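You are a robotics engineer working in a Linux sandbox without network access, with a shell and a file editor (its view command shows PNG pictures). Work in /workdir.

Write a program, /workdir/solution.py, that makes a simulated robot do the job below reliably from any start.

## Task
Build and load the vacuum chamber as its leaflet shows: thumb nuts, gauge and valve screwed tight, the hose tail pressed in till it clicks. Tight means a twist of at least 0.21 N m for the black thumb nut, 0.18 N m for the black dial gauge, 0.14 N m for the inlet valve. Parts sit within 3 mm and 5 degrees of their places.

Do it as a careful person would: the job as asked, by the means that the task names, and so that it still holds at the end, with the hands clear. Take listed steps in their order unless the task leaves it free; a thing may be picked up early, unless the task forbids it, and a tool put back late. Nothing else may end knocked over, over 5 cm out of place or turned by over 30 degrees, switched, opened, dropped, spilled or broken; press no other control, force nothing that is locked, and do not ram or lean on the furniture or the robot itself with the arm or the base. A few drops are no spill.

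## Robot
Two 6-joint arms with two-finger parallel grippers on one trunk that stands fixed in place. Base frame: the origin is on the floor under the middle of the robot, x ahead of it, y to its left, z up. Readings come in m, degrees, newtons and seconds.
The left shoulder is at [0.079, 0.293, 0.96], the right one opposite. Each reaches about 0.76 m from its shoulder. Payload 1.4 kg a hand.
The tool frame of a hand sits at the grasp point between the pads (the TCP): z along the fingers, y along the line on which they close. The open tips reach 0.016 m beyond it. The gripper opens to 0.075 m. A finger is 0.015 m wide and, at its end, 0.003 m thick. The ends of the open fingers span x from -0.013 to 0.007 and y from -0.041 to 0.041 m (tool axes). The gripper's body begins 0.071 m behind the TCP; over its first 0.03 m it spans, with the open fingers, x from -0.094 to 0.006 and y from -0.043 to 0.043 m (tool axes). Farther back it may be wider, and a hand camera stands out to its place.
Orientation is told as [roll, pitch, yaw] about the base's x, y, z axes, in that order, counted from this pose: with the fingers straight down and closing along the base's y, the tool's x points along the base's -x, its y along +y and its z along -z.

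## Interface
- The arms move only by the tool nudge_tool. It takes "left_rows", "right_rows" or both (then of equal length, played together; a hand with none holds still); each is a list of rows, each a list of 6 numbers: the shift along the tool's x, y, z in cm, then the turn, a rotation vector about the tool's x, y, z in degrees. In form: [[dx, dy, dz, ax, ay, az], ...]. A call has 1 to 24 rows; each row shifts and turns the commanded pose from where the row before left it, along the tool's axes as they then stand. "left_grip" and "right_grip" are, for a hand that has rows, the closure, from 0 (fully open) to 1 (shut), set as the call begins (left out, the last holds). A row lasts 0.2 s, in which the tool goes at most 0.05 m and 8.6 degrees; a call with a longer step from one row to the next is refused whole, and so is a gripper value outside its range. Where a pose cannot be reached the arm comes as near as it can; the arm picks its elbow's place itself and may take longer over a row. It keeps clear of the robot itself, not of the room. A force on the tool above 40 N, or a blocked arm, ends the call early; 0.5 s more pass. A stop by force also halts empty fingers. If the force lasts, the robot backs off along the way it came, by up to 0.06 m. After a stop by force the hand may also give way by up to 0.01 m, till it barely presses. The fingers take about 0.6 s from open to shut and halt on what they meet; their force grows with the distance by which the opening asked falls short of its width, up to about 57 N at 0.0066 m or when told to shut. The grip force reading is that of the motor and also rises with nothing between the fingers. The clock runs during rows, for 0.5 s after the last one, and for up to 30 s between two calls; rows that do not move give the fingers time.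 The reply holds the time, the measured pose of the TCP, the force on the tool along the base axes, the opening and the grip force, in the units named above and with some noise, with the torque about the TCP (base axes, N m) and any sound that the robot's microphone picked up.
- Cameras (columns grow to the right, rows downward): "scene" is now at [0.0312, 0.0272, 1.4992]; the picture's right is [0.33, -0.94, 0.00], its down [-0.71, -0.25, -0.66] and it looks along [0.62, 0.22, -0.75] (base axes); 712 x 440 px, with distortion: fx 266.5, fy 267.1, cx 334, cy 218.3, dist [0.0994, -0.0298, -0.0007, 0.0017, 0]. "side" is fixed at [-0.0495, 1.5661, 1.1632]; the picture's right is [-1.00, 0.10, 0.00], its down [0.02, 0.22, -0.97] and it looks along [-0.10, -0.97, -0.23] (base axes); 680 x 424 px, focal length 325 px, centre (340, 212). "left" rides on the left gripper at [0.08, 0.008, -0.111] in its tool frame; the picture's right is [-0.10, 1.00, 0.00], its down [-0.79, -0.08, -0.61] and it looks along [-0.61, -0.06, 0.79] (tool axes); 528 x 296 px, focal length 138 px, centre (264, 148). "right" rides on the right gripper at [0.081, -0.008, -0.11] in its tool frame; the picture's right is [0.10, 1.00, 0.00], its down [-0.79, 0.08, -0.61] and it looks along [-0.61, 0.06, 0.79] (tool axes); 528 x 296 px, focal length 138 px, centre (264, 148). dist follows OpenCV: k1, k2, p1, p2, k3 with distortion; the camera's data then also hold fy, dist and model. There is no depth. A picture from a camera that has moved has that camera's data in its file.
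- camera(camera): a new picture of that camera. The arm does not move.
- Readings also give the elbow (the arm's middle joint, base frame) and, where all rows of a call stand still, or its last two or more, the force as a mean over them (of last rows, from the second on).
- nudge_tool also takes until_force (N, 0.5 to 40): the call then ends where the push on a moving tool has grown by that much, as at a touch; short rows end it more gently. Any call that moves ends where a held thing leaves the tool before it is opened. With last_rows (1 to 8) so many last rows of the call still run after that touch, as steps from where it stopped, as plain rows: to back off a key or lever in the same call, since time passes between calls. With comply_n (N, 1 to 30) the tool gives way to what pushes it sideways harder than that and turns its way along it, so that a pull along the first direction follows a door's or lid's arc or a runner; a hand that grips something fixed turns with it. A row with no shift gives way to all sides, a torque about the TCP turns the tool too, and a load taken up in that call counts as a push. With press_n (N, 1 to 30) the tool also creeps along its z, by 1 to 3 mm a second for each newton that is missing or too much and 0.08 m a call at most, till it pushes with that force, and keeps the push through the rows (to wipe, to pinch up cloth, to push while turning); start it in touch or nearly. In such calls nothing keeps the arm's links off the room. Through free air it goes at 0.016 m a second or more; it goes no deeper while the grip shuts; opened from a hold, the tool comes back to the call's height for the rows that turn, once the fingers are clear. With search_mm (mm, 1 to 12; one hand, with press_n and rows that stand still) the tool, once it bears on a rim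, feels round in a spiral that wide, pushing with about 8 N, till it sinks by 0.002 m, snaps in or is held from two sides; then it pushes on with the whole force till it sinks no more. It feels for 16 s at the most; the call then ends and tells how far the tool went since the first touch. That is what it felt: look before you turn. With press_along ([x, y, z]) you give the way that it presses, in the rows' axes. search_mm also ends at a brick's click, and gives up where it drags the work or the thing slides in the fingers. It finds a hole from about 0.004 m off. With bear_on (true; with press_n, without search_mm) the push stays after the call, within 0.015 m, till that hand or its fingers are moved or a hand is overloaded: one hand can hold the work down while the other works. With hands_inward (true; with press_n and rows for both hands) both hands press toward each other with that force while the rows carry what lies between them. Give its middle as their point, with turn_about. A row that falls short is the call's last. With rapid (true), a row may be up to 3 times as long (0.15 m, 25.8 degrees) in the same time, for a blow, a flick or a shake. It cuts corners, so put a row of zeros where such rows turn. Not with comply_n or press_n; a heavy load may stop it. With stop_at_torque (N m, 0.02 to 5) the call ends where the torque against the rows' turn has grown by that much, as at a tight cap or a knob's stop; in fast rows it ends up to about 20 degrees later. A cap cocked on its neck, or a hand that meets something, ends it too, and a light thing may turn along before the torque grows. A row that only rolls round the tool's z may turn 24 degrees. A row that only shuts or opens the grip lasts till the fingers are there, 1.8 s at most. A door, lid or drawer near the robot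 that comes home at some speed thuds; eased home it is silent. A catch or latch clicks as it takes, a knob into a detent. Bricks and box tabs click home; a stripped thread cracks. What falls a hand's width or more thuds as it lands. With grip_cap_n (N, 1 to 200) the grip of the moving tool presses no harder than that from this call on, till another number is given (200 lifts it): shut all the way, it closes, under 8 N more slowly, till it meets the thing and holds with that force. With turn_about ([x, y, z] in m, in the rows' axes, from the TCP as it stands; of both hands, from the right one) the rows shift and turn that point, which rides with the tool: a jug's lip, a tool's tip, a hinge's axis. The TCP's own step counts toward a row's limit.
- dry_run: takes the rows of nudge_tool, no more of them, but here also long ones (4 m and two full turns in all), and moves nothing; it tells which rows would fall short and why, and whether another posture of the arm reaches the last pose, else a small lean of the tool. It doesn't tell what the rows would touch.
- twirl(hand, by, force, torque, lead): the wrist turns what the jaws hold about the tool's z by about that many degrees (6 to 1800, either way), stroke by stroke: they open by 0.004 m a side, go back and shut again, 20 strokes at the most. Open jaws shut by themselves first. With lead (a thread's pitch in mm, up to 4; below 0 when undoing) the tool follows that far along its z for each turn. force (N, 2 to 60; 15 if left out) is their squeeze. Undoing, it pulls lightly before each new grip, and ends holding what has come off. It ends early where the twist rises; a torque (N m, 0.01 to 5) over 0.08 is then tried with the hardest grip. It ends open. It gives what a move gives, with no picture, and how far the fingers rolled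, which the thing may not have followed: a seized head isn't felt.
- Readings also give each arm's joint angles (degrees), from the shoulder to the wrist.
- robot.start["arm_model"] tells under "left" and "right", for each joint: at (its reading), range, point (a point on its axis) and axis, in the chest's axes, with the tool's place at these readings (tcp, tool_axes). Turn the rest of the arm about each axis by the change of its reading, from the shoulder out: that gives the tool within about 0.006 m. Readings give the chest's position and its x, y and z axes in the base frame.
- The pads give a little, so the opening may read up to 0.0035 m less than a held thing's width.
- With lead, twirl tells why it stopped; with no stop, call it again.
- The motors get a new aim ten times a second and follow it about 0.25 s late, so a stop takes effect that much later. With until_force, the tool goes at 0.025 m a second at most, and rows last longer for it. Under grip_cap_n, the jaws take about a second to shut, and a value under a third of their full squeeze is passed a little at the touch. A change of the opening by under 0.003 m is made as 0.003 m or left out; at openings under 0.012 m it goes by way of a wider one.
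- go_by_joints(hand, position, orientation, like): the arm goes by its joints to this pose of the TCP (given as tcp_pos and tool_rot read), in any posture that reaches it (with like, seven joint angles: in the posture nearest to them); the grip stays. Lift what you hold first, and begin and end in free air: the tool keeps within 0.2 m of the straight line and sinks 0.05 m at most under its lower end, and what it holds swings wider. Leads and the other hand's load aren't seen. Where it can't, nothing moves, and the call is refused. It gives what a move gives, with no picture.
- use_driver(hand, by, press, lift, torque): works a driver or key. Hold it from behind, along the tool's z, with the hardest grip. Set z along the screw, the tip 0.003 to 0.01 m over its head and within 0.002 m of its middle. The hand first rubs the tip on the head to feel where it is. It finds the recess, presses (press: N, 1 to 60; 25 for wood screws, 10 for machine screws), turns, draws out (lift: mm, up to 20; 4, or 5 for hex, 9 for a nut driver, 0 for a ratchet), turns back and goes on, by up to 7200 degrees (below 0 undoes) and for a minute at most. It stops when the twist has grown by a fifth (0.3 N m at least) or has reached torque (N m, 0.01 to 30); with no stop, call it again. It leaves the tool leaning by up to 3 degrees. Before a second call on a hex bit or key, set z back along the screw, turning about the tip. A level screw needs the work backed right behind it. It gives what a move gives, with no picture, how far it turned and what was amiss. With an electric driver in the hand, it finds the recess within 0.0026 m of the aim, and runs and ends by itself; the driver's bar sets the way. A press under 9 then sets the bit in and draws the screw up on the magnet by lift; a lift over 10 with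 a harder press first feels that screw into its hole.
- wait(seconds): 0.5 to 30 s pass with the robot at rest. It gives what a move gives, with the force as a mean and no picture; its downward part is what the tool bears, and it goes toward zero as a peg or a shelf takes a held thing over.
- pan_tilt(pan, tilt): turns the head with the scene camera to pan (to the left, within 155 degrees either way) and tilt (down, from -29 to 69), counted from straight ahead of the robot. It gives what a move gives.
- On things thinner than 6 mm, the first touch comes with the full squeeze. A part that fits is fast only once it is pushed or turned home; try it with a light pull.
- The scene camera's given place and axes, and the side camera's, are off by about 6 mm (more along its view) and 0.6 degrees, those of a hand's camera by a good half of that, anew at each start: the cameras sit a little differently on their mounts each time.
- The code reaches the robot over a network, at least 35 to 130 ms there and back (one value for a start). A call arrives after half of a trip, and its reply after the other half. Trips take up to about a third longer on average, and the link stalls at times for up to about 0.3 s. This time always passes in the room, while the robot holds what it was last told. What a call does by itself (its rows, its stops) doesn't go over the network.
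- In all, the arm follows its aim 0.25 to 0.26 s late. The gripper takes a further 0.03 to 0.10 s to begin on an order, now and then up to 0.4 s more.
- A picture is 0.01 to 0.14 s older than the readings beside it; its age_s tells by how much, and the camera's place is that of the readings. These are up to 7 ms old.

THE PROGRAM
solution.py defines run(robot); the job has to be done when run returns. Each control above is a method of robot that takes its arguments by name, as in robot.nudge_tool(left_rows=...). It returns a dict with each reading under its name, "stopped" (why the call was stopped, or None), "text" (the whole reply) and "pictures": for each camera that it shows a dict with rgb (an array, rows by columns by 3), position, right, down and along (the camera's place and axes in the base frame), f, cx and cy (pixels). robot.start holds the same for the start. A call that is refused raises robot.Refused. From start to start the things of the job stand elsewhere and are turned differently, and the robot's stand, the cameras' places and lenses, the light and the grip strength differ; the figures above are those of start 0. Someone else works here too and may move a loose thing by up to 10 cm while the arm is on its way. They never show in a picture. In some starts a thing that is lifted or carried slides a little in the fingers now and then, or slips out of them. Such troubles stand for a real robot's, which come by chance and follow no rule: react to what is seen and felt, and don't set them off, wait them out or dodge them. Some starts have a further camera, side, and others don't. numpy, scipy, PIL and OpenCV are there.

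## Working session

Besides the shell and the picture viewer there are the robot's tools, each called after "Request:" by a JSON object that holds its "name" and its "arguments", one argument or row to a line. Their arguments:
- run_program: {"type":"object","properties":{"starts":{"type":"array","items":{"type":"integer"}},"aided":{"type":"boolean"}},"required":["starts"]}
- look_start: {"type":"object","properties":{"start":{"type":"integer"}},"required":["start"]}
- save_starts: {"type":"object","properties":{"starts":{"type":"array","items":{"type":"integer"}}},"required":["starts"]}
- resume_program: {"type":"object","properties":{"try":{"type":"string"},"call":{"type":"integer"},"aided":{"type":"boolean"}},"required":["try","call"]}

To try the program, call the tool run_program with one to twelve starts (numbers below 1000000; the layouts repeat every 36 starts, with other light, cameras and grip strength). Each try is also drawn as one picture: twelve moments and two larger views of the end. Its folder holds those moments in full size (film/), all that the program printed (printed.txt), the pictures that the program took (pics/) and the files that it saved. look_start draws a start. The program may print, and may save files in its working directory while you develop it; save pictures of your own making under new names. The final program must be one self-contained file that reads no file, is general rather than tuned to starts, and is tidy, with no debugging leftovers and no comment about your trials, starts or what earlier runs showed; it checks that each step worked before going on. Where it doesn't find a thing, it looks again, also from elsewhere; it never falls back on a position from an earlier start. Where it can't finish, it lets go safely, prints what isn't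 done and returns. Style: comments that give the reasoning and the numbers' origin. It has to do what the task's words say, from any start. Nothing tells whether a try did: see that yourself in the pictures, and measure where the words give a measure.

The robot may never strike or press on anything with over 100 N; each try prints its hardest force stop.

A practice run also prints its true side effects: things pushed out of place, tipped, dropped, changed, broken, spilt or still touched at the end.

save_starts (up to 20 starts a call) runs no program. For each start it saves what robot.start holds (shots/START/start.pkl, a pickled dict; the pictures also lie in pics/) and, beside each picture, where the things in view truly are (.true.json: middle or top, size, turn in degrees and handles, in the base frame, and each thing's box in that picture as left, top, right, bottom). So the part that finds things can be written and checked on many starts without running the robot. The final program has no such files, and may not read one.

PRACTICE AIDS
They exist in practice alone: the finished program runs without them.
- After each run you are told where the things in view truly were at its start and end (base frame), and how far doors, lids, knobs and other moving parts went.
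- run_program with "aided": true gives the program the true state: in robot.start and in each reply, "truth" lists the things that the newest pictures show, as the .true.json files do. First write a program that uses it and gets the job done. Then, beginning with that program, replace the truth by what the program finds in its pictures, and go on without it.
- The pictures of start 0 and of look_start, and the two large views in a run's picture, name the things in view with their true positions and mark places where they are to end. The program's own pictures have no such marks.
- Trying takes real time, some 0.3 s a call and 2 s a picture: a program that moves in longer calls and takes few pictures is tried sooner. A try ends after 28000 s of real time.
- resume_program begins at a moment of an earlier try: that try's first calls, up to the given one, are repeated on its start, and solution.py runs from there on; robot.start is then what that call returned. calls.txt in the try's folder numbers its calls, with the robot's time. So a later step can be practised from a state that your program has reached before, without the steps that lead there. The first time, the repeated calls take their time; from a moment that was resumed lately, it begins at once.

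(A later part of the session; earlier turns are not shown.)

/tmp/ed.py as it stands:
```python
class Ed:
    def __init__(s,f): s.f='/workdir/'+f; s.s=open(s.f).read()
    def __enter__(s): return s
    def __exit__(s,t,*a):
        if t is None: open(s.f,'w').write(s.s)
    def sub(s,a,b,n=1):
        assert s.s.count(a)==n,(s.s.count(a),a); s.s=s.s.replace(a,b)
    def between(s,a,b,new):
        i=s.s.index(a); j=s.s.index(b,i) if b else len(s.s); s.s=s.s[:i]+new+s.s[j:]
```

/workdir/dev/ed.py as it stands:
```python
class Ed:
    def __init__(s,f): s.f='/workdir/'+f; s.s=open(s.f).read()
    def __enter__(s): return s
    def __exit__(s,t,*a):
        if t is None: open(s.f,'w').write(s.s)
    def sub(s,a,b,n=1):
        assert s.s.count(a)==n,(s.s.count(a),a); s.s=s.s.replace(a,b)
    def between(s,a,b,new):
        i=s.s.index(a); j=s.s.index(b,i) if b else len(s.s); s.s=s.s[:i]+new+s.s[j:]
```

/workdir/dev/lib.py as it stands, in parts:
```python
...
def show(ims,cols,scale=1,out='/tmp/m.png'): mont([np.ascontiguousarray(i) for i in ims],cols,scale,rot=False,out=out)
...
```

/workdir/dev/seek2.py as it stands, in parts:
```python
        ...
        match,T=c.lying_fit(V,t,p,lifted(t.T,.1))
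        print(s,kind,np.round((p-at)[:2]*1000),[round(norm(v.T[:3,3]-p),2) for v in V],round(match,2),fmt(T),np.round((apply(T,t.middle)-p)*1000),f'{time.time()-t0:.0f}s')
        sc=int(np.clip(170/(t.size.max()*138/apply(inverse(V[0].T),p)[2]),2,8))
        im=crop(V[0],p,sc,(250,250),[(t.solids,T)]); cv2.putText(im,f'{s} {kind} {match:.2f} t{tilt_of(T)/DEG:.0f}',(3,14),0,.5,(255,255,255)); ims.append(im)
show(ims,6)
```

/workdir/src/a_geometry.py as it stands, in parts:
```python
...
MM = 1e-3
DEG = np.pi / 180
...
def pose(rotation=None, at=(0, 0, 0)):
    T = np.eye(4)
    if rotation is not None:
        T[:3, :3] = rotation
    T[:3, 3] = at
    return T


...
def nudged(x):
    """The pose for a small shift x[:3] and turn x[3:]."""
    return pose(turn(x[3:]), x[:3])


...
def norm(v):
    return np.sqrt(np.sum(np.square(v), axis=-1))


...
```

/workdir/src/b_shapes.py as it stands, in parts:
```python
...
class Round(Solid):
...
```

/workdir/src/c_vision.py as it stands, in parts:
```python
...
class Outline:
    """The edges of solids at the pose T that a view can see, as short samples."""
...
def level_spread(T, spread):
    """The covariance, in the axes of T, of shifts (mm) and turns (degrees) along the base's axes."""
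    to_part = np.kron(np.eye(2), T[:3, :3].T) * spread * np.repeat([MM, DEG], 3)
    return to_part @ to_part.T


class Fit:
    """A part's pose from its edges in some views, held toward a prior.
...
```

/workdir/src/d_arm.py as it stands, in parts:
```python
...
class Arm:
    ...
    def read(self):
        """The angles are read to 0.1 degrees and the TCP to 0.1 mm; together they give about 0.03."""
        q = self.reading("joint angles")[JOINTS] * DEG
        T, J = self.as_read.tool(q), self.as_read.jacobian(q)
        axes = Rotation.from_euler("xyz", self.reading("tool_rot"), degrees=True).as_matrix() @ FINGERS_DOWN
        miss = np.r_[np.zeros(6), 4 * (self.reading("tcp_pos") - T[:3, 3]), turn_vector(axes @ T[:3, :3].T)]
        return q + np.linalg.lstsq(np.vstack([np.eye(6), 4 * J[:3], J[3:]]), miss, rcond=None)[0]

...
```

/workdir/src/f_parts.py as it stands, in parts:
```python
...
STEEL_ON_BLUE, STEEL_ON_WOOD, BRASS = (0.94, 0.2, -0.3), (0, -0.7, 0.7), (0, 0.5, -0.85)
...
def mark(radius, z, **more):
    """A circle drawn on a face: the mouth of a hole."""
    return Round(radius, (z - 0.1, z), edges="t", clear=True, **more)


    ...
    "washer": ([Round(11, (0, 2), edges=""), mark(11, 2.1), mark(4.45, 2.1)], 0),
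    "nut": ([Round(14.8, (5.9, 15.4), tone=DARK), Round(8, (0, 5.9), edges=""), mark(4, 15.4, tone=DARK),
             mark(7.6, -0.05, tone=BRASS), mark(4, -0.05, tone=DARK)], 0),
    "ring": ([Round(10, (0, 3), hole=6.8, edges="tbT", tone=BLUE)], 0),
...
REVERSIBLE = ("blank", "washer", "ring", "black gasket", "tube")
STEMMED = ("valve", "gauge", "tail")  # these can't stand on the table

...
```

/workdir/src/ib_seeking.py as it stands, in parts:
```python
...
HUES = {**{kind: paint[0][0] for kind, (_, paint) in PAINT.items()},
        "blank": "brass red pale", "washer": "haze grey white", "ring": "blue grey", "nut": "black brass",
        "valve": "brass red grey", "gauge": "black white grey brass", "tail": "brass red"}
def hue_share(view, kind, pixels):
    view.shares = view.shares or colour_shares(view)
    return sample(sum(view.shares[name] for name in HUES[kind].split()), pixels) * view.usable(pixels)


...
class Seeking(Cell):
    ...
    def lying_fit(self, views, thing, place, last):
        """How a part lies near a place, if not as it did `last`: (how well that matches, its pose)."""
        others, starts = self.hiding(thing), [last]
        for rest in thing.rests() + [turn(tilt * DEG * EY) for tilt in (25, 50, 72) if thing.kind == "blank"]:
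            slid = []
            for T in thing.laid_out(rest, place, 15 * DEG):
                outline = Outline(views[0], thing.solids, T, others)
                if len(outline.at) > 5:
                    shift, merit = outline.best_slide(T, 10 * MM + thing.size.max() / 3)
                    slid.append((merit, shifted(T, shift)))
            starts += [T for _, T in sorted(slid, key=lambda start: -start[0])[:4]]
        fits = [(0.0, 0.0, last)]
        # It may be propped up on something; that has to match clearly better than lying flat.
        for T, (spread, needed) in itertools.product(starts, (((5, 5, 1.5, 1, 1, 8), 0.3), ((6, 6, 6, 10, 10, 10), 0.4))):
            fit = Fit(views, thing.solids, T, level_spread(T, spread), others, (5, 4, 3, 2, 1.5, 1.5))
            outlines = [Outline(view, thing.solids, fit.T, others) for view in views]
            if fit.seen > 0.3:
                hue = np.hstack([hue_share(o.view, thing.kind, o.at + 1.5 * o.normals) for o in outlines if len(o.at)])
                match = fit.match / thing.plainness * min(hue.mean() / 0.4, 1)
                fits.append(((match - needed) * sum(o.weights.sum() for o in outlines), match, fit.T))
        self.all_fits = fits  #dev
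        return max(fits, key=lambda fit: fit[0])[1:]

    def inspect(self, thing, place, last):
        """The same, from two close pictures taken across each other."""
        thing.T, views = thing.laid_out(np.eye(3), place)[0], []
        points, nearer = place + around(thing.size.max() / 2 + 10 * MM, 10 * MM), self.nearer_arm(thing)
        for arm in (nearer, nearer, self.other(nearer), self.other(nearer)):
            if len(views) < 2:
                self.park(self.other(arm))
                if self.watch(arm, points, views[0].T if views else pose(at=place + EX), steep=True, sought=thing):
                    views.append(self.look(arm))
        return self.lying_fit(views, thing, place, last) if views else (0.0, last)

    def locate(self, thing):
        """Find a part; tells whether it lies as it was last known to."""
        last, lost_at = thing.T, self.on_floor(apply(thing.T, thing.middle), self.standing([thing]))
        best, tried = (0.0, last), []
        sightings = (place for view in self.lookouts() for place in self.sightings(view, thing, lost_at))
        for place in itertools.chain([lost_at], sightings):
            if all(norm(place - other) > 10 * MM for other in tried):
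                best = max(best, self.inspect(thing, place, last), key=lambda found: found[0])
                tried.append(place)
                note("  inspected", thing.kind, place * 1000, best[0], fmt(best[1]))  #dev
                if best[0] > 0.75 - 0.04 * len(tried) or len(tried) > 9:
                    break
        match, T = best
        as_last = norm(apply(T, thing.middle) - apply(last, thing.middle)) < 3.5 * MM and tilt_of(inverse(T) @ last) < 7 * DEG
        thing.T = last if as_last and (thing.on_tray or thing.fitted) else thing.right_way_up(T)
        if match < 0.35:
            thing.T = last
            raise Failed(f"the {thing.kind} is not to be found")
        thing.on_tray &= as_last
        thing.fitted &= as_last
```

View /tmp/m.png

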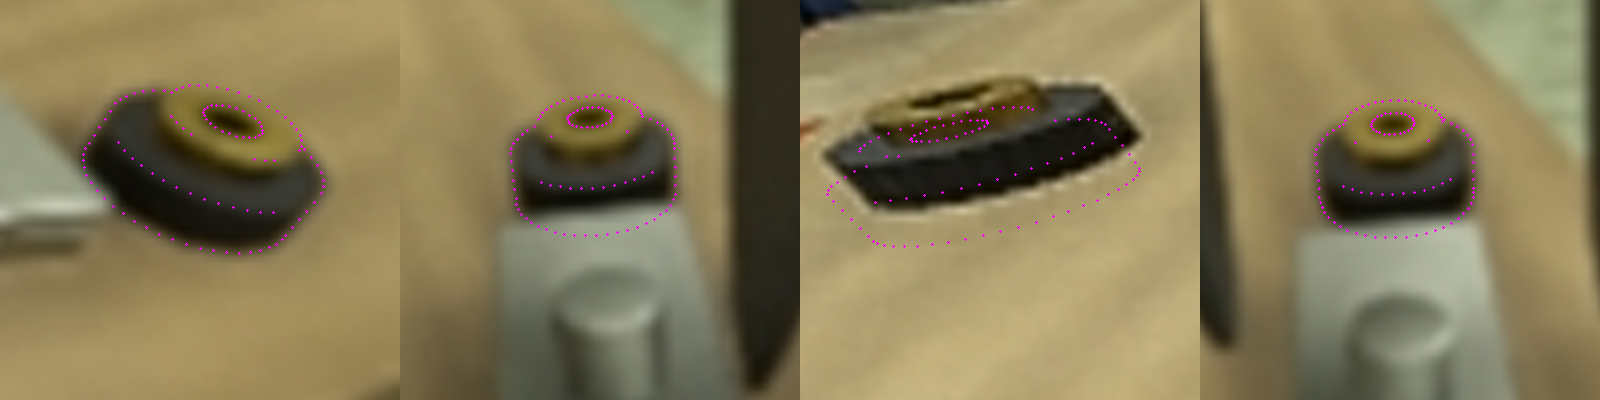

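```bash
cd /workdir && cat > /tmp/e.py <<'E'
exec(open('dev/ed.py').read())
with Ed('src/f_parts.py') as e:
    e.sub('''Round(8, (0, 5.9), edges="")''','''Round(9, (0, 5.9), edges="")''')
    e.sub('''mark(7.6, -0.05, tone=BRASS)''','''mark(8.6, -0.05, tone=BRASS)''')
    e.sub('''STEMMED = ("valve", "gauge", "tail")  # these can't stand on the table''','''STEMMED = ("valve", "gauge", "tail")  # these hardly stand on the table''')
with Ed('src/ib_seeking.py') as e:
    e.sub('"blank": "brass red pale"','"blank": "brass red"')
    e.between('''        fits = [(0.0, 0.0, last)]''','''    def inspect''','''
        def rated(T, propped):
            """Each edge found speaks for a pose and each missing one against; a propped pose needs more."""
            spread = level_spread(T, (6, 6, 6, 10, 10, 10) if propped else (5, 5, 1.5, 1, 1, 8))
            fit = Fit(views, thing.solids, T, spread, others, (7, 5, 3, 2, 1.5, 1.5)[not propped:])
            outlines = [o for o in (Outline(view, thing.solids, fit.T, others) for view in views) if len(o.at)]
            if fit.seen < 0.3 or not outlines:
                return -np.inf, 0.0, T
            hue = np.hstack([hue_share(o.view, thing.kind, o.at + 1.5 * o.normals) for o in outlines]).mean()
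            match = fit.match / np.sqrt(thing.plainness) * min(hue / 0.4, 1)
            return (match - 0.3 - 0.1 * propped) * sum(o.weights.sum() for o in outlines), match, fit.T

        fits = [rated(T, propped) for T in starts for propped in (False, True)]
        for attempt in range(21):
            T = sorted(fits, key=lambda fit: -fit[0])[attempt % 3][2] @ pose(at=thing.middle)
            fits.append(rated(T @ nudged(self.random.normal(0, np.repeat([4 * MM, 14 * DEG], 3))) @ pose(at=-thing.middle), True))
        self.all_fits = fits  #dev
        return max(fits, key=lambda fit: fit[0])[1:]

''')
    e.sub("best[0] > 0.75 - 0.04 * len(tried)","best[0] > 0.75 - 0.03 * len(tried)")
    e.sub("if match < 0.35:","if match < 0.45:")
with Ed('dev/seek2.py') as e:
    e.sub("[round(norm(v.T[:3,3]-p),2) for v in V]","np.array([norm(v.T[:3,3]-p) for v in V]).round(2)")
    e.sub("np.clip(170/","np.clip(130/"); e.sub("(250,250)","(200,200)"); e.sub("show(ims,6)","show(ims,6,out=os.environ.get('OUT','/tmp/m.png'))")
E
python /tmp/e.py; rm -f /tmp/m.png /tmp/m2.png; (OUT=/tmp/m2.png python dev/seek2.py cradle sinker "red gasket" lid tube > /tmp/o2.txt 2>&1 &); python dev/seek2.py gauge blank nut; sleep 45; cat /tmp/o2.txt
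```

```text
1 gauge [  2. -81.] [0.38 0.51] 0.87 [ 563.4 -320.3  750.7] yaw -31.9 tilt 89.3 [ 7.  7. 11.] 9s
1 blank [-23.   0.] [0.19 0.2 ] 0.57 [ 235.2 -107.9  744. ] yaw 28.5 tilt 0.9 [21. -8. 44.] 17s
1 nut [ 0. -2.] [0.26 0.38] 0.72 [234.   72.  741.4] yaw 0.0 tilt 0.4 [-2.  3.  9.] 3s
4 gauge [32. 58.] [0.14 0.15] 0.84 [330.  -82.6 766.5] yaw 165.0 tilt 96.7 [ -3. -13.  23.] 22s
4 blank [138. -39.] [0.34 0.39] 0.51 [ 448.1 -180.8  765.7] yaw -106.5 tilt 50.2 [13.  9. 33.] 9s
4 nut [2. 1.] [0.26 0.19] 0.93 [328.6  47.9 738.2] yaw 0.0 tilt 0.3 [-1. -3.  6.] 3s
6 gauge [-66. -88.] [0.27 0.27] 0.48 [329.    2.9 752.1] yaw 169.0 tilt 89.4 [19. 18. 12.] 15s
6 blank [17.  2.] [0.29 0.26] 0.87 [433.1 -54.3 738.7] yaw 40.2 tilt 0.1 [-11.   3.  39.] 13s
6 nut [-3. -2.] [0.25 0.38] 1.0 [401.1  -0.4 740.7] yaw -0.0 tilt 0.1 [-1. -0.  8.] 4s
9 gauge [-40. -15.] [0.21 0.2 ] 1.01 [403.7 354.2 750.8] yaw 81.5 tilt 89.9 [-8.  1. 11.] 17s
9 blank [15.  1.] [0.27 0.36] 0.78 [ 462.4 -250.4  744.1] yaw 88.3 tilt 0.7 [-20.  -1.  44.] 14s
9 nut [10. 37.] [0.34 0.23] 0.86 [296.4 184.5 765.7] yaw 142.2 tilt 171.9 [-0. -4. 18.] 2s
14 gauge [23. 16.] [0.25 0.27] 0.8 [503.2 473.  750.6] yaw 149.3 tilt 1.5 [-22. -14.  39.] 17s
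14 blank [13. -7.] [0.34 0.36] 0.82 [ 303.5 -228.6  742.3] yaw 3.8 tilt 1.0 [-9.  8. 42.] 10s
14 nut [1. 1.] [0.17 0.18] 0.69 [287.5 218.5 743.1] yaw -0.0 tilt 0.7 [-3. -4. 11.] 3s
16 gauge [16. -6.] [0.21 0.19] 0.65 [392.5 -64.7 753.6] yaw 104.8 tilt 1.8 [-16.   1.  42.] 22s
16 blank [ 52. -32.] [0.29 0.36] 0.68 [351.8   3.4 741.2] yaw -9.7 tilt 93.3 [12.  5. -1.] 12s
16 nut [ 0. -3.] [0.2  0.34] 1.0 [284.9 144.2 750.8] yaw -3.7 tilt 2.8 [-3. -2. 18.] 3s
```

View /tmp/m.png

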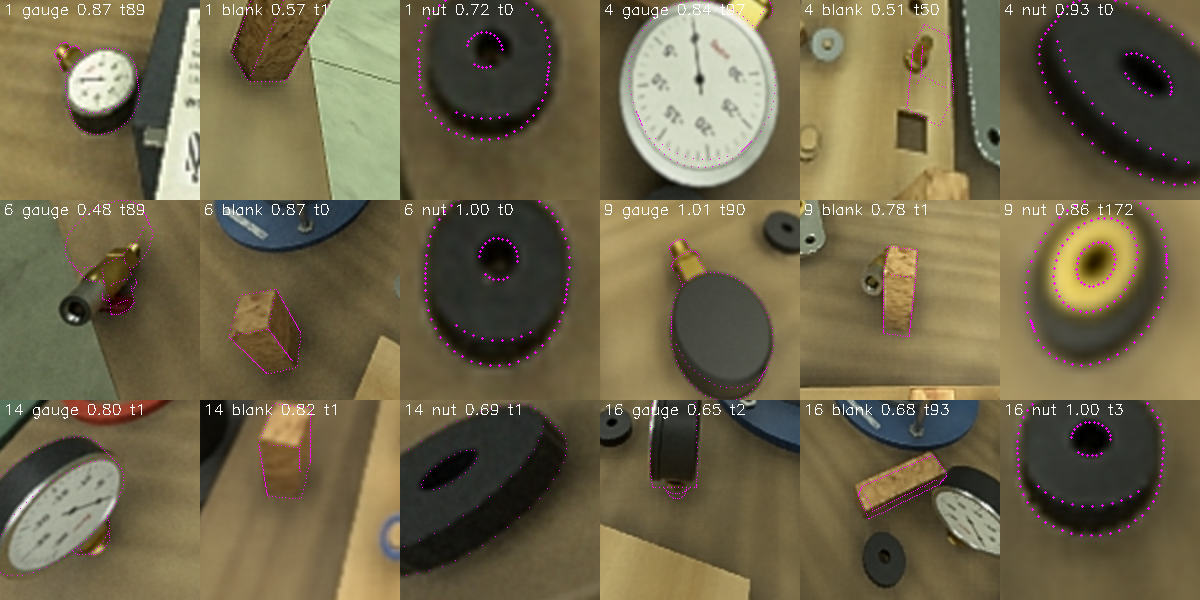

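```bash
cd /workdir && while pgrep -f seek2 >/dev/null; do sleep 5; done; cat /tmp/o2.txt
```

```text
1 cradle [6. 4.] [0.32 0.47] 0.89 [ 654.4 -205.   740.8] yaw 148.1 tilt 0.6 [-5.  2. 11.] 10s
1 sinker [ 1. -3.] [0.3  0.35] 0.99 [293.  329.9 735.9] yaw -0.3 tilt 3.8 [-4.  2.  8.] 7s
1 red gasket [-6. -1.] [0.22 0.37] 0.84 [577.7 459.5 741.2] yaw 0.0 tilt 0.5 [3. 0. 6.] 2s
1 lid [ 4. -7.] [0.23 0.36] 0.8 [ 515.5 -149.2  752.4] yaw -92.0 tilt 0.6 [10.  6. 14.] 13s
1 tube [-14.  20.] [0.31 0.34] 0.81 [489.6 362.  741.2] yaw 0.0 tilt 0.4 [ 8.  2. 56.] 10s
4 cradle [-2. -4.] [0.24 0.2 ] 0.91 [310.8 284.6 741.4] yaw 143.1 tilt 0.6 [-1. -0. 11.] 15s
4 sinker [-5. -0.] [0.23 0.35] 0.76 [351.1 200.6 741.9] yaw 9.8 tilt 0.1 [ 0. -0. 14.] 11s
4 red gasket [-8. 11.] [0.28 0.37] 0.79 [575.1 455.6 742.4] yaw 0.0 tilt 0.5 [ -1. -15.   7.] 2s
4 lid [-23.  -5.] [0.18 0.35] 0.63 [ 545.4 -176.3  753.3] yaw -91.0 tilt 0.3 [21.  3. 15.] 12s
4 tube [12. 88.] [0.31 0.41] 0.78 [589.3 332.4 741.3] yaw 0.0 tilt 0.2 [-2. -4. 56.] 7s
6 cradle [-8. 23.] [0.24 0.36] 0.73 [470.8 254.6 759.9] yaw 76.7 tilt 89.7 [-8. -3. 20.] 13s
6 sinker [ 5. -2.] [0.21 0.34] 0.71 [367.2 254.1 740.5] yaw 87.3 tilt 0.6 [-2.  5. 13.] 11s
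6 lid [24. -1.] [0.28 0.48] 0.76 [ 673.1 -188.4  751.5] yaw -130.9 tilt 8.8 [ 14. -17.  12.] 12s
6 tube [-4. 40.] [0.37 0.45] 0.91 [628.1 294.7 739.9] yaw -0.0 tilt 0.4 [ 7.  4. 55.] 7s
9 cradle [-6. -9.] [0.19 0.31] 0.86 [263.9 359.1 740.9] yaw 150.4 tilt 0.4 [-0.  5. 11.] 16s
9 sinker [-2. -2.] [0.25 0.35] 0.32 [454.4 290.1 740.9] yaw 83.6 tilt 0.1 [ 1.  2. 13.] 11s
9 red gasket [ 6. 54.] [0.23 0.34] 0.79 [588.3 513.  739.8] yaw 0.0 tilt 1.4 [ -3. -51.   5.] 2s
9 lid [-12.  -6.] [0.17 0.38] 0.5 [533.1 -94.3 753.8] yaw -71.1 tilt 0.5 [11.  6. 16.] 11s
9 tube [28. 34.] [0.29 0.39] 0.47 [658.7 334.5 743.5] yaw 0.0 tilt 0.4 [ 1.  1. 59.] 9s
14 cradle [ 3. -1.] [0.2  0.38] 0.95 [403.6 287.6 741.2] yaw 127.8 tilt 0.3 [-4. -0. 11.] 16s
14 sinker [-16.  -1.] [0.3  0.34] 0.89 [307.9 146.9 740.7] yaw -5.9 tilt 0.1 [11. -0. 13.] 8s
14 red gasket [-12.  51.] [0.23 0.42] 0.65 [661.  510.7 748.5] yaw 0.0 tilt 1.7 [ 16. -50.  14.] 2s
14 lid [2. 7.] [0.22 0.41] 0.56 [ 610.4 -114.6  754.8] yaw -89.2 tilt 0.7 [14. -3. 17.] 10s
14 tube [-82. -34.] [0.35 0.46] 0.74 [465.9 317.8 740.8] yaw -0.0 tilt 0.5 [-23. -18.  56.] 6s
16 cradle [0. 2.] [0.26 0.34] 0.96 [493.1 413.6 741.1] yaw 141.0 tilt 0.6 [-2. -1. 11.] 9s
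16 sinker [-7. -8.] [0.17 0.21] 0.71 [ 627.6 -311.4  737.8] yaw 160.9 tilt 0.5 [ 7. -2. 10.] 8s
16 red gasket [ -2. -18.] [0.23 0.32] 0.75 [621.  420.2 739.7] yaw -0.0 tilt 0.2 [-0. 18.  5.] 1s
16 lid [-26.  -7.] [0.27 0.34] 0.82 [ 529.1 -183.3  752.5] yaw -86.2 tilt 0.3 [26.  3. 14.] 10s
16 tube [ 5. 20.] [0.28 0.35] 0.93 [458.6 304.4 740.9] yaw -0.0 tilt 0.2 [-12. -17.  56.] 8s
```

View /tmp/m2.png

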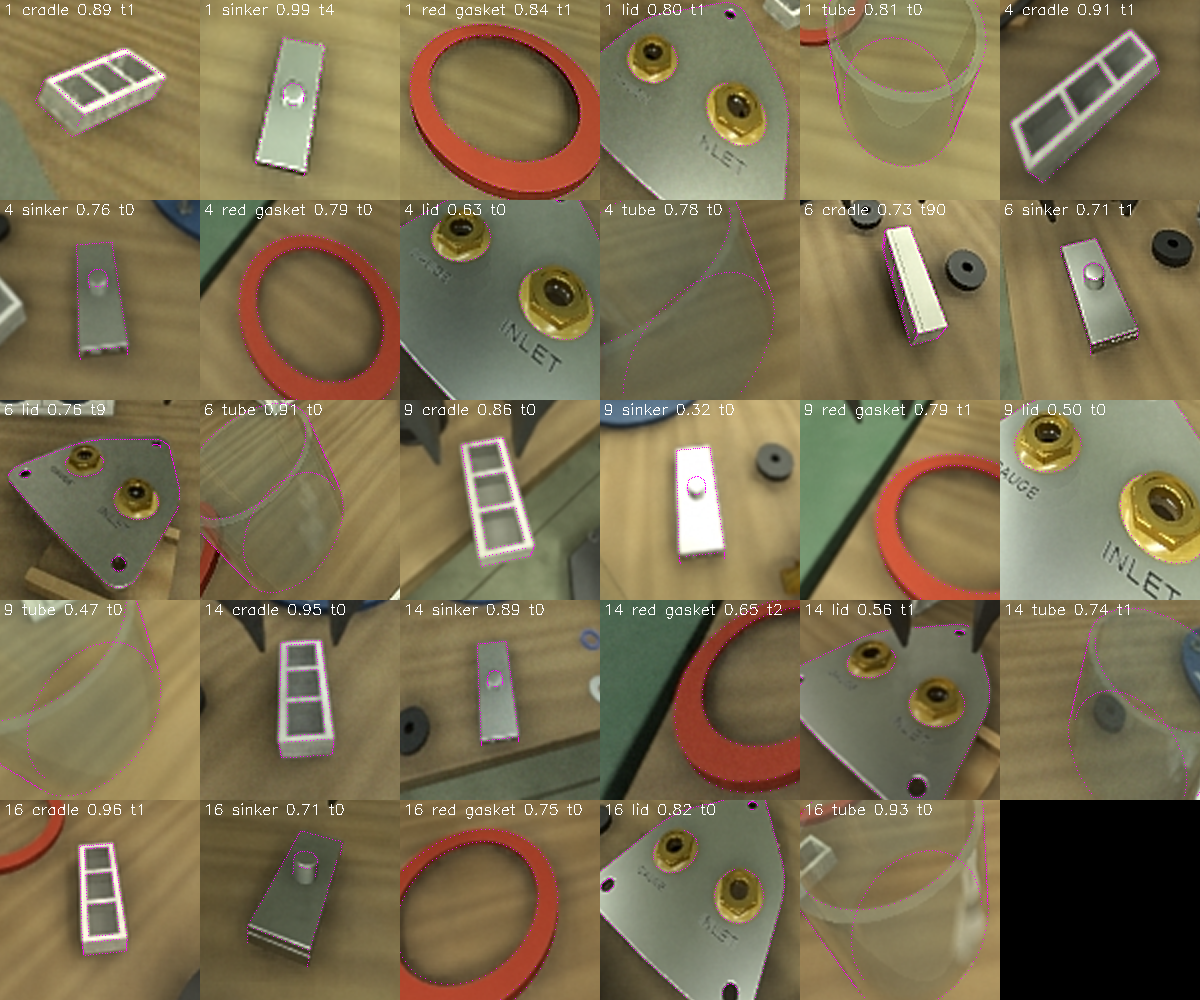

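```bash
cd /workdir && wc -l src/*.py && cat src/n_job.py
```

```text
   184 src/a_geometry.py
   164 src/b_shapes.py
   219 src/c_vision.py
   367 src/d_arm.py
   156 src/e_calibration.py
   165 src/f_parts.py
   144 src/g_finding.py
   145 src/h_planning.py
   221 src/i_cell.py
   145 src/ib_seeking.py
   130 src/j_grips.py
   315 src/k_handling.py
   183 src/l_arranging.py
   215 src/m_screwing.py
   182 src/n_job.py
  2935 total


# ---------------------------------------------------------------------------
# The job, in the leaflet's order.
# ---------------------------------------------------------------------------

ORDER = (["black gasket", "cradle"] + ["blank"] * 3 + ["sinker", "tube", "red gasket", "lid"] + ["washer"] * 3
         + ["nut"] * 3 + ["ring"] * 2 + ["valve", "gauge", "tail"])
TAIL_CATCH = 2.5 * MM  # over its seat, the hose tail stands on its catch


class Job(Screwing):
    def seat_for(self, kind):
        """The next seat for a part of this kind, on what has been built so far."""
        base, done = self.one("base"), sum(thing.fitted for thing in self.all(kind))
        if kind == "blank":  # the far pocket first: the hand then has no blank to reach over
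            cradle = self.one("cradle")
            taken = [blank.T[:3, 3] for blank in self.all(kind) if blank.fitted]
            pockets = {x: apply(cradle.T, x * MM * EX) for x in POCKETS}
            x = max((x for x, at in pockets.items() if all(norm(at - other) > 12 * MM for other in taken)),
                    key=lambda x: reach_to(self.arms[1], pockets[x]))
            return Seat(cradle, (x, 0, 4), entry=16, rise=100, play=0.55, lever=10)
        if kind in ("washer", "nut"):
            rod = Thing("rod", base.T @ pose(at=np.r_[RODS[2 - done], ROD_TOP] * MM))
            down, drop = (23, 4.5) if kind == "washer" else (21, 9.5)
            return Seat(rod, (0, 0, -down), entry=down, rise=45, play=0.45, drop=drop)
        if kind in ("ring", *PORTS):
            port = Thing("port", self.one("lid").T @ pose(at=np.r_[PORTS.get(kind) or [*PORTS.values()][done], 16] * MM))
            if kind == "ring":
                return Seat(port, (0, 0, -1.3), entry=3.3, rise=30, play=1, drop=3.3)
            return Seat(port, (0, 0, 2.7 if kind == "valve" else 2.1), entry=11, rise=35, play=0.5, drop=5)
        if kind == "red gasket":
            return Seat(self.one("tube"), (0, 0, 104), entry=6, rise=50, play=1)
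        if kind == "tail":
            return Seat(self.one("valve"), (0, 0, VALVE_TOP), entry=12, rise=35, play=0.5, drop=4.5)
        return {"black gasket": Seat(base, (0, 0, FLOOR), entry=13.6, rise=160, play=2, drop=15.5),
                "cradle": Seat(base, (0, 0, FLOOR), entry=8, rise=40, play=1, lever=35),
                "sinker": Seat(base, (0, 0, 90.8), entry=6, rise=30, play=1, lever=30),
                "tube": Seat(base, (0, 0, 16.8), entry=9.5, rise=155, play=2.2),
                "lid": Seat(base, (0, 0, 131), entry=29, rise=45, play=0.5, lever=74)}[kind]

    # ----- mishaps

    def persist(self, thing, action, attempts=7):
        """Do something with a part; after a mishap, put things right and try again."""
        for attempt in range(attempts):
            try:
                if attempt:
                    self.recover(thing, new_grip=attempt % 2 == 0)
                return action()
            except Failed as failure:
                note("FAILED", failure)  #dev
                checkpoint(self, "failed " + thing.kind)  #dev
                if attempt == attempts - 1:
                    raise

    def withdraw(self, arm):
        """Open a hand that has lost its part, and lift the hand clear of the work."""
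        arm.realign()
        arm.rest()
        if arm.held and not arm.holds:
            arm.held.T, arm.held = arm.part, None
        if not arm.held and arm.closure == 1:
            arm.grip(arm.opening + 10 * MM)
        middles, radii = arm_balls(arm, arm.q, arm.opening)
        over = norm((middles - self.one("base").T[:3, 3])[:, :2]) < BASE_RADIUS
        lack = np.max(TABLE + np.where(over, ROD_TOP + 20, 50) * MM - middles[:, 2] + radii)
        if lack > 0 or Space(arm, self.standing()).clearance(arm.q, arm.opening) < 10 * MM:
            arm.rise(max(lack, LIFT))

    def recover(self, thing, new_grip):
        for arm in self.arms:
            self.withdraw(arm)
        arm = self.holder(thing)
        if arm and new_grip and thing.kind in ("blank", *PAINT):
            self.lay_by(arm)
        elif not arm and not thing.fitted:
            self.locate(thing)

    def holder(self, thing):
        return next((arm for arm in self.arms if arm.held is thing), None)

    # ----- the steps

    def loading_cost(self, site):
        """How tight it would be between the rods, for the cradle and the blanks, with the base at a site."""
        trial, cost = copy.copy(self), 0
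        trial.things = [Thing("base", pose(self.one("base").T[:3, :3], site))]
        for kind in ORDER[1:5]:
            seat = trial.seat_for(kind)
            part, arm = Thing(kind, seat.place), self.nearer_arm(self.one(kind))
            cost += min(best_plan([arm], part, [trial.in_seat(part, seat)]).cost, 8)
            trial.things.append(part)
            part.fitted = True
        return cost / 2

    def bring_base_near(self):
        base = self.one("base")
        sites = [(cost + self.loading_cost(site) + 20 * self.homeless(site), site)
                 for cost, site in itertools.islice(self.sites(), 12)]
        sites = sorted(sites, key=lambda site: site[0])[:5]
        site = min(sites, key=lambda site: site[0] + np.clip(self.drag_plan(site[1]).cost, 15, 75) / 12)[1]
        note("SITE", site)  #dev
        for _ in range(3):
            self.clear_way(site)
            if norm(site - base.T[:3, 3]) > 15 * MM:
                self.drag_base(site)
        self.measure_base()

    def fetch(self, thing, seat):
        """Take a part with a grip that also suits its seat; where there is none, set it aside first."""
        for _ in range(3):
            plan = best_plan(self.arms, thing, [self.on_table(thing), self.in_seat(thing, seat)])
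            if plan.arm and not (thing.kind == "cradle" and plan.grip.width < 5 * MM):  # its thin wall is a poor hold
                note("PLAN", thing.kind, plan.arm.side, plan.cost, plan.grip.lean / DEG, plan.grip.width * 1000)  #dev
                self.take(plan, thing)
                checkpoint(self, "took " + thing.kind)  #dev
                return plan.arm
            self.set_aside(thing, onward=[self.in_seat(thing, seat)])
        raise Failed(f"no way to bring the {thing.kind} to its place")

    def install(self, thing):
        seat = self.seat_for(thing.kind)
        arm = self.holder(thing) or self.fetch(thing, seat)
        self.carry(arm, seat)
        self.set_in(arm, seat)
        thing.slack = THREADS[thing.kind].way if thing.kind in THREADS else TAIL_CATCH * (thing.kind == "tail")
        self.link.heard()
        self.let_go(arm, seat.facing(lifted(seat.place, thing.slack), arm), max(seat.rise - seat.drop, 0.03), SEAT_ROOM)
        # A washer hardly shows against the lid; that it slid down its rod has to do.
        thing.fitted = not self.link.heard("thud") and (self.sits(thing, seat.eyes) or thing.kind == "washer")
        checkpoint(self, "done " + thing.kind)  #dev
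        if not thing.fitted:
            raise Failed(f"the {thing.kind} is not seen in its place")

    def tighten_nuts(self):
        """Go round the nuts, from the last one put on, till each has held its twist since any was turned."""
        nuts, firm = sorted(self.all("nut"), key=lambda nut: -nut.slack), 0
        for nut in itertools.islice(itertools.cycle(nuts), 9):
            firm = 1 if self.persist(nut, lambda: self.screw(nut)) > 45 * DEG else firm + 1
            if firm == len(nuts):
                return

    def steps(self):
        """What is to do, as (its name, the call that does it)."""
        def put_on(kind):
            thing = next(thing for thing in self.all(kind) if not thing.fitted)
            self.persist(thing, lambda: thing.fitted or self.install(thing))
            if kind == "nut" and all(nut.fitted for nut in self.all(kind)):
                self.tighten_nuts()
            elif kind in THREADS:  # the first nuts are only run down, so that the lid closes evenly
                self.persist(thing, lambda: self.screw(thing, tighten=kind != "nut"))
            elif kind == "tail":
                self.persist(thing, lambda: self.press_home(thing), 4)

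        return [("finding the parts", self.survey), ("base", lambda: self.persist(self.one("base"), self.bring_base_near))
                ] + [(kind, lambda kind=kind: put_on(kind)) for kind in ORDER]

    def finish(self):
        """Put down what a hand still holds, and take both hands clear."""
        for arm in self.arms:
            try:
                if self.all("base"):
                    self.withdraw(arm)
                if arm.held:
                    self.lay_by(arm)
                self.park(arm)
            except Failed as failure:
                print(f"The {arm.side} hand is not clear: {failure}.")


def run(robot):
    job = Job(robot)
    steps = job.steps()
    try:
        while steps:
            steps[0][1]()
            steps.pop(0)
        print("The chamber is built and loaded.")
    except Failed as failure:
        print(f"Stopped: {failure}. Not done: {', '.join(name for name, _ in steps)}.")
    job.finish()
```

```bash
cd /workdir && cat src/ib_seeking.py
```

```text
# ---------------------------------------------------------------------------
# Finding a part again after it has fallen or has been moved. What differs from the first
# pictures, and has its colours, tells where to look; two close pictures tell how it lies.
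# ---------------------------------------------------------------------------

HUES = {**{kind: paint[0][0] for kind, (_, paint) in PAINT.items()},
        "blank": "brass red", "washer": "haze grey white", "ring": "blue grey", "nut": "black brass",
        "valve": "brass red grey", "gauge": "black white grey brass", "tail": "brass red"}


def hue_share(view, kind, pixels):
    view.shares = view.shares or colour_shares(view)
    return sample(sum(view.shares[name] for name in HUES[kind].split()), pixels) * view.usable(pixels)


def changes(view, before, places):
    """How surely the places look different in two pictures; a pixel's shift between them doesn't count."""
    now, then = sample(view.colour, view.project(places)), before.project(places)
    low, high = (sample(spread(before.colour, np.ones((3, 3))), then) for spread in (cv2.erode, cv2.dilate))
    differs = norm(np.maximum(np.maximum(low - now, now - high), 0) * [1, 2, 2])
    return np.where(before.usable(then), np.minimum(differs / 10, 1), 0.5)


def cheapest(places, costs, apart):
    """Costs and places, the cheapest first, no two nearer than `apart`."""
    costs = costs.copy()
    while costs.min() < np.inf:
        place = places[costs.argmin()]
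        yield costs.min(), place
        costs[norm(places - place) < apart] = np.inf


def reach_to(arm, points):
    return norm(points[..., :2] - arm.chain.root[:2])


class Seeking(Cell):
    def nearer_arm(self, thing):
        return min(self.arms, key=lambda arm: reach_to(arm, thing.T[:3, 3]))

    def on_floor(self, places, known):
        """The places brought to what a part would lie on there: the table, or a wide, flat thing."""
        places = places * [1, 1, 0] + TABLE * EZ
        for thing in known:
            if thing.kind in ("tray", "base", "lid", "battens"):
                plate = thing.body[0]
                over = plate.sideways(apply(inverse(thing.T), places)[..., :2]) < 0
                places[..., 2] = np.maximum(places[..., 2], over * (thing.T[2, 3] + plate.high))
        return places

    def lookouts(self):
        """Ever new pictures of the table: from the head, then from the hands."""
        yield self.look_over()
        behind = self.one("base").T[:3, 3] + 0.12 * EX  # what the chamber hides from the head
        for arm in self.arms:
            if self.watch(arm, behind + around(30, 0) * MM, pose(at=behind + EX), steep=True):
                yield self.look(arm)
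        for turn_number in range(1, len(HEAD_TURNS)):
            yield self.look_over(turn_number)
        for arm, place in itertools.product(self.arms, SURVEY[::2]):
            with contextlib.suppress(Failed):
                self.go(arm, self.posture(arm, place), 0.035)
                yield self.look(arm)

    def sightings(self, view, thing, lost_at):
        """The likeliest places of a lost part in a picture."""
        known, (low, high) = self.standing([thing]), WORKSPACE
        xs, ys = (np.arange(a, b, 3 * MM) for a, b in zip((self.front, low[1]), (high[0], self.left_end)))
        floor = self.on_floor(grid(xs, ys, 0).reshape(len(ys), len(xs), 3), known)
        places = floor + max(thing.size.min() / 2, 2 * MM) * EZ
        before = min(self.first_views, key=lambda first: norm(first.T[:3, 3] - view.T[:3, 3]))
        odds = changes(view, before, places) * hue_share(view, thing.kind, view.project(places))
        odds[odds > 0.1] *= unhidden(places[odds > 0.1], view.T[:3, 3], [(t.solids, t.T) for t in known] + view.hands)
        # A blot of the part's own size counts; a wider one is something else.
        width = thing.size.max() / 2.5 / (3 * MM)
        odds = (cv2.GaussianBlur(odds, (0, 0), width) - cv2.GaussianBlur(odds, (0, 0), 3 * width)).ravel()
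        floor = floor.reshape(-1, 3)
        costs = np.where(odds > 0.03, -odds / (1 + (norm(floor - lost_at) / 0.2) ** 2), np.inf)
        found = list(itertools.islice(cheapest(floor, costs, 0.6 * thing.size.max() + 12 * MM), 3))
        note("  sightings", [(round(cost, 2), np.round(place * 1000)) for cost, place in found])  #dev
        return [place for cost, place in found if cost < 0.4 * found[0][0]]

    def lying_fit(self, views, thing, place, last):
        """How a part lies near a place, if not as it did `last`: (how well that matches, its pose)."""
        others, starts = self.hiding(thing), [last]
        for rest in thing.rests() + [turn(tilt * DEG * EY) for tilt in (25, 50, 72) if thing.kind == "blank"]:
            slid = []
            for T in thing.laid_out(rest, place, 15 * DEG):
                outline = Outline(views[0], thing.solids, T, others)
                if len(outline.at) > 5:
                    shift, merit = outline.best_slide(T, 10 * MM + thing.size.max() / 3)
                    slid.append((merit, shifted(T, shift)))
            starts += [T for _, T in sorted(slid, key=lambda start: -start[0])[:4]]

        def rated(T, propped):
            """Each edge found speaks for a pose and each missing one against; a propped pose needs more."""
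            spread = level_spread(T, (6, 6, 6, 10, 10, 10) if propped else (5, 5, 1.5, 1, 1, 8))
            fit = Fit(views, thing.solids, T, spread, others, (7, 5, 3, 2, 1.5, 1.5)[not propped:])
            outlines = [o for o in (Outline(view, thing.solids, fit.T, others) for view in views) if len(o.at)]
            if fit.seen < 0.3 or not outlines:
                return -np.inf, 0.0, T
            hue = np.hstack([hue_share(o.view, thing.kind, o.at + 1.5 * o.normals) for o in outlines]).mean()
            match = fit.match / np.sqrt(thing.plainness) * min(hue / 0.4, 1)
            return (match - 0.3 - 0.1 * propped) * sum(o.weights.sum() for o in outlines), match, fit.T

        fits = [rated(T, propped) for T in starts for propped in (False, True)]
        for attempt in range(21):
            T = sorted(fits, key=lambda fit: -fit[0])[attempt % 3][2] @ pose(at=thing.middle)
            fits.append(rated(T @ nudged(self.random.normal(0, np.repeat([4 * MM, 14 * DEG], 3))) @ pose(at=-thing.middle), True))
        self.all_fits = fits  #dev
        return max(fits, key=lambda fit: fit[0])[1:]

    def inspect(self, thing, place, last):
        """The same, from two close pictures taken across each other."""
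        thing.T, views = thing.laid_out(np.eye(3), place)[0], []
        points, nearer = place + around(thing.size.max() / 2 + 10 * MM, 10 * MM), self.nearer_arm(thing)
        for arm in (nearer, nearer, self.other(nearer), self.other(nearer)):
            if len(views) < 2:
                self.park(self.other(arm))
                if self.watch(arm, points, views[0].T if views else pose(at=place + EX), steep=True, sought=thing):
                    views.append(self.look(arm))
        return self.lying_fit(views, thing, place, last) if views else (0.0, last)

    def locate(self, thing):
        """Find a part; tells whether it lies as it was last known to."""
        last, lost_at = thing.T, self.on_floor(apply(thing.T, thing.middle), self.standing([thing]))
        best, tried = (0.0, last), []
        sightings = (place for view in self.lookouts() for place in self.sightings(view, thing, lost_at))
        for place in itertools.chain([lost_at], sightings):
            if all(norm(place - other) > 10 * MM for other in tried):
                best = max(best, self.inspect(thing, place, last), key=lambda found: found[0])
                tried.append(place)
                note("  inspected", thing.kind, place * 1000, best[0], fmt(best[1]))  #dev
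                if best[0] > 0.75 - 0.03 * len(tried) or len(tried) > 9:
                    break
        match, T = best
        as_last = norm(apply(T, thing.middle) - apply(last, thing.middle)) < 3.5 * MM and tilt_of(inverse(T) @ last) < 7 * DEG
        thing.T = last if as_last and (thing.on_tray or thing.fitted) else thing.right_way_up(T)
        if match < 0.45:
            thing.T = last
            raise Failed(f"the {thing.kind} is not to be found")
        thing.on_tray &= as_last
        thing.fitted &= as_last
```

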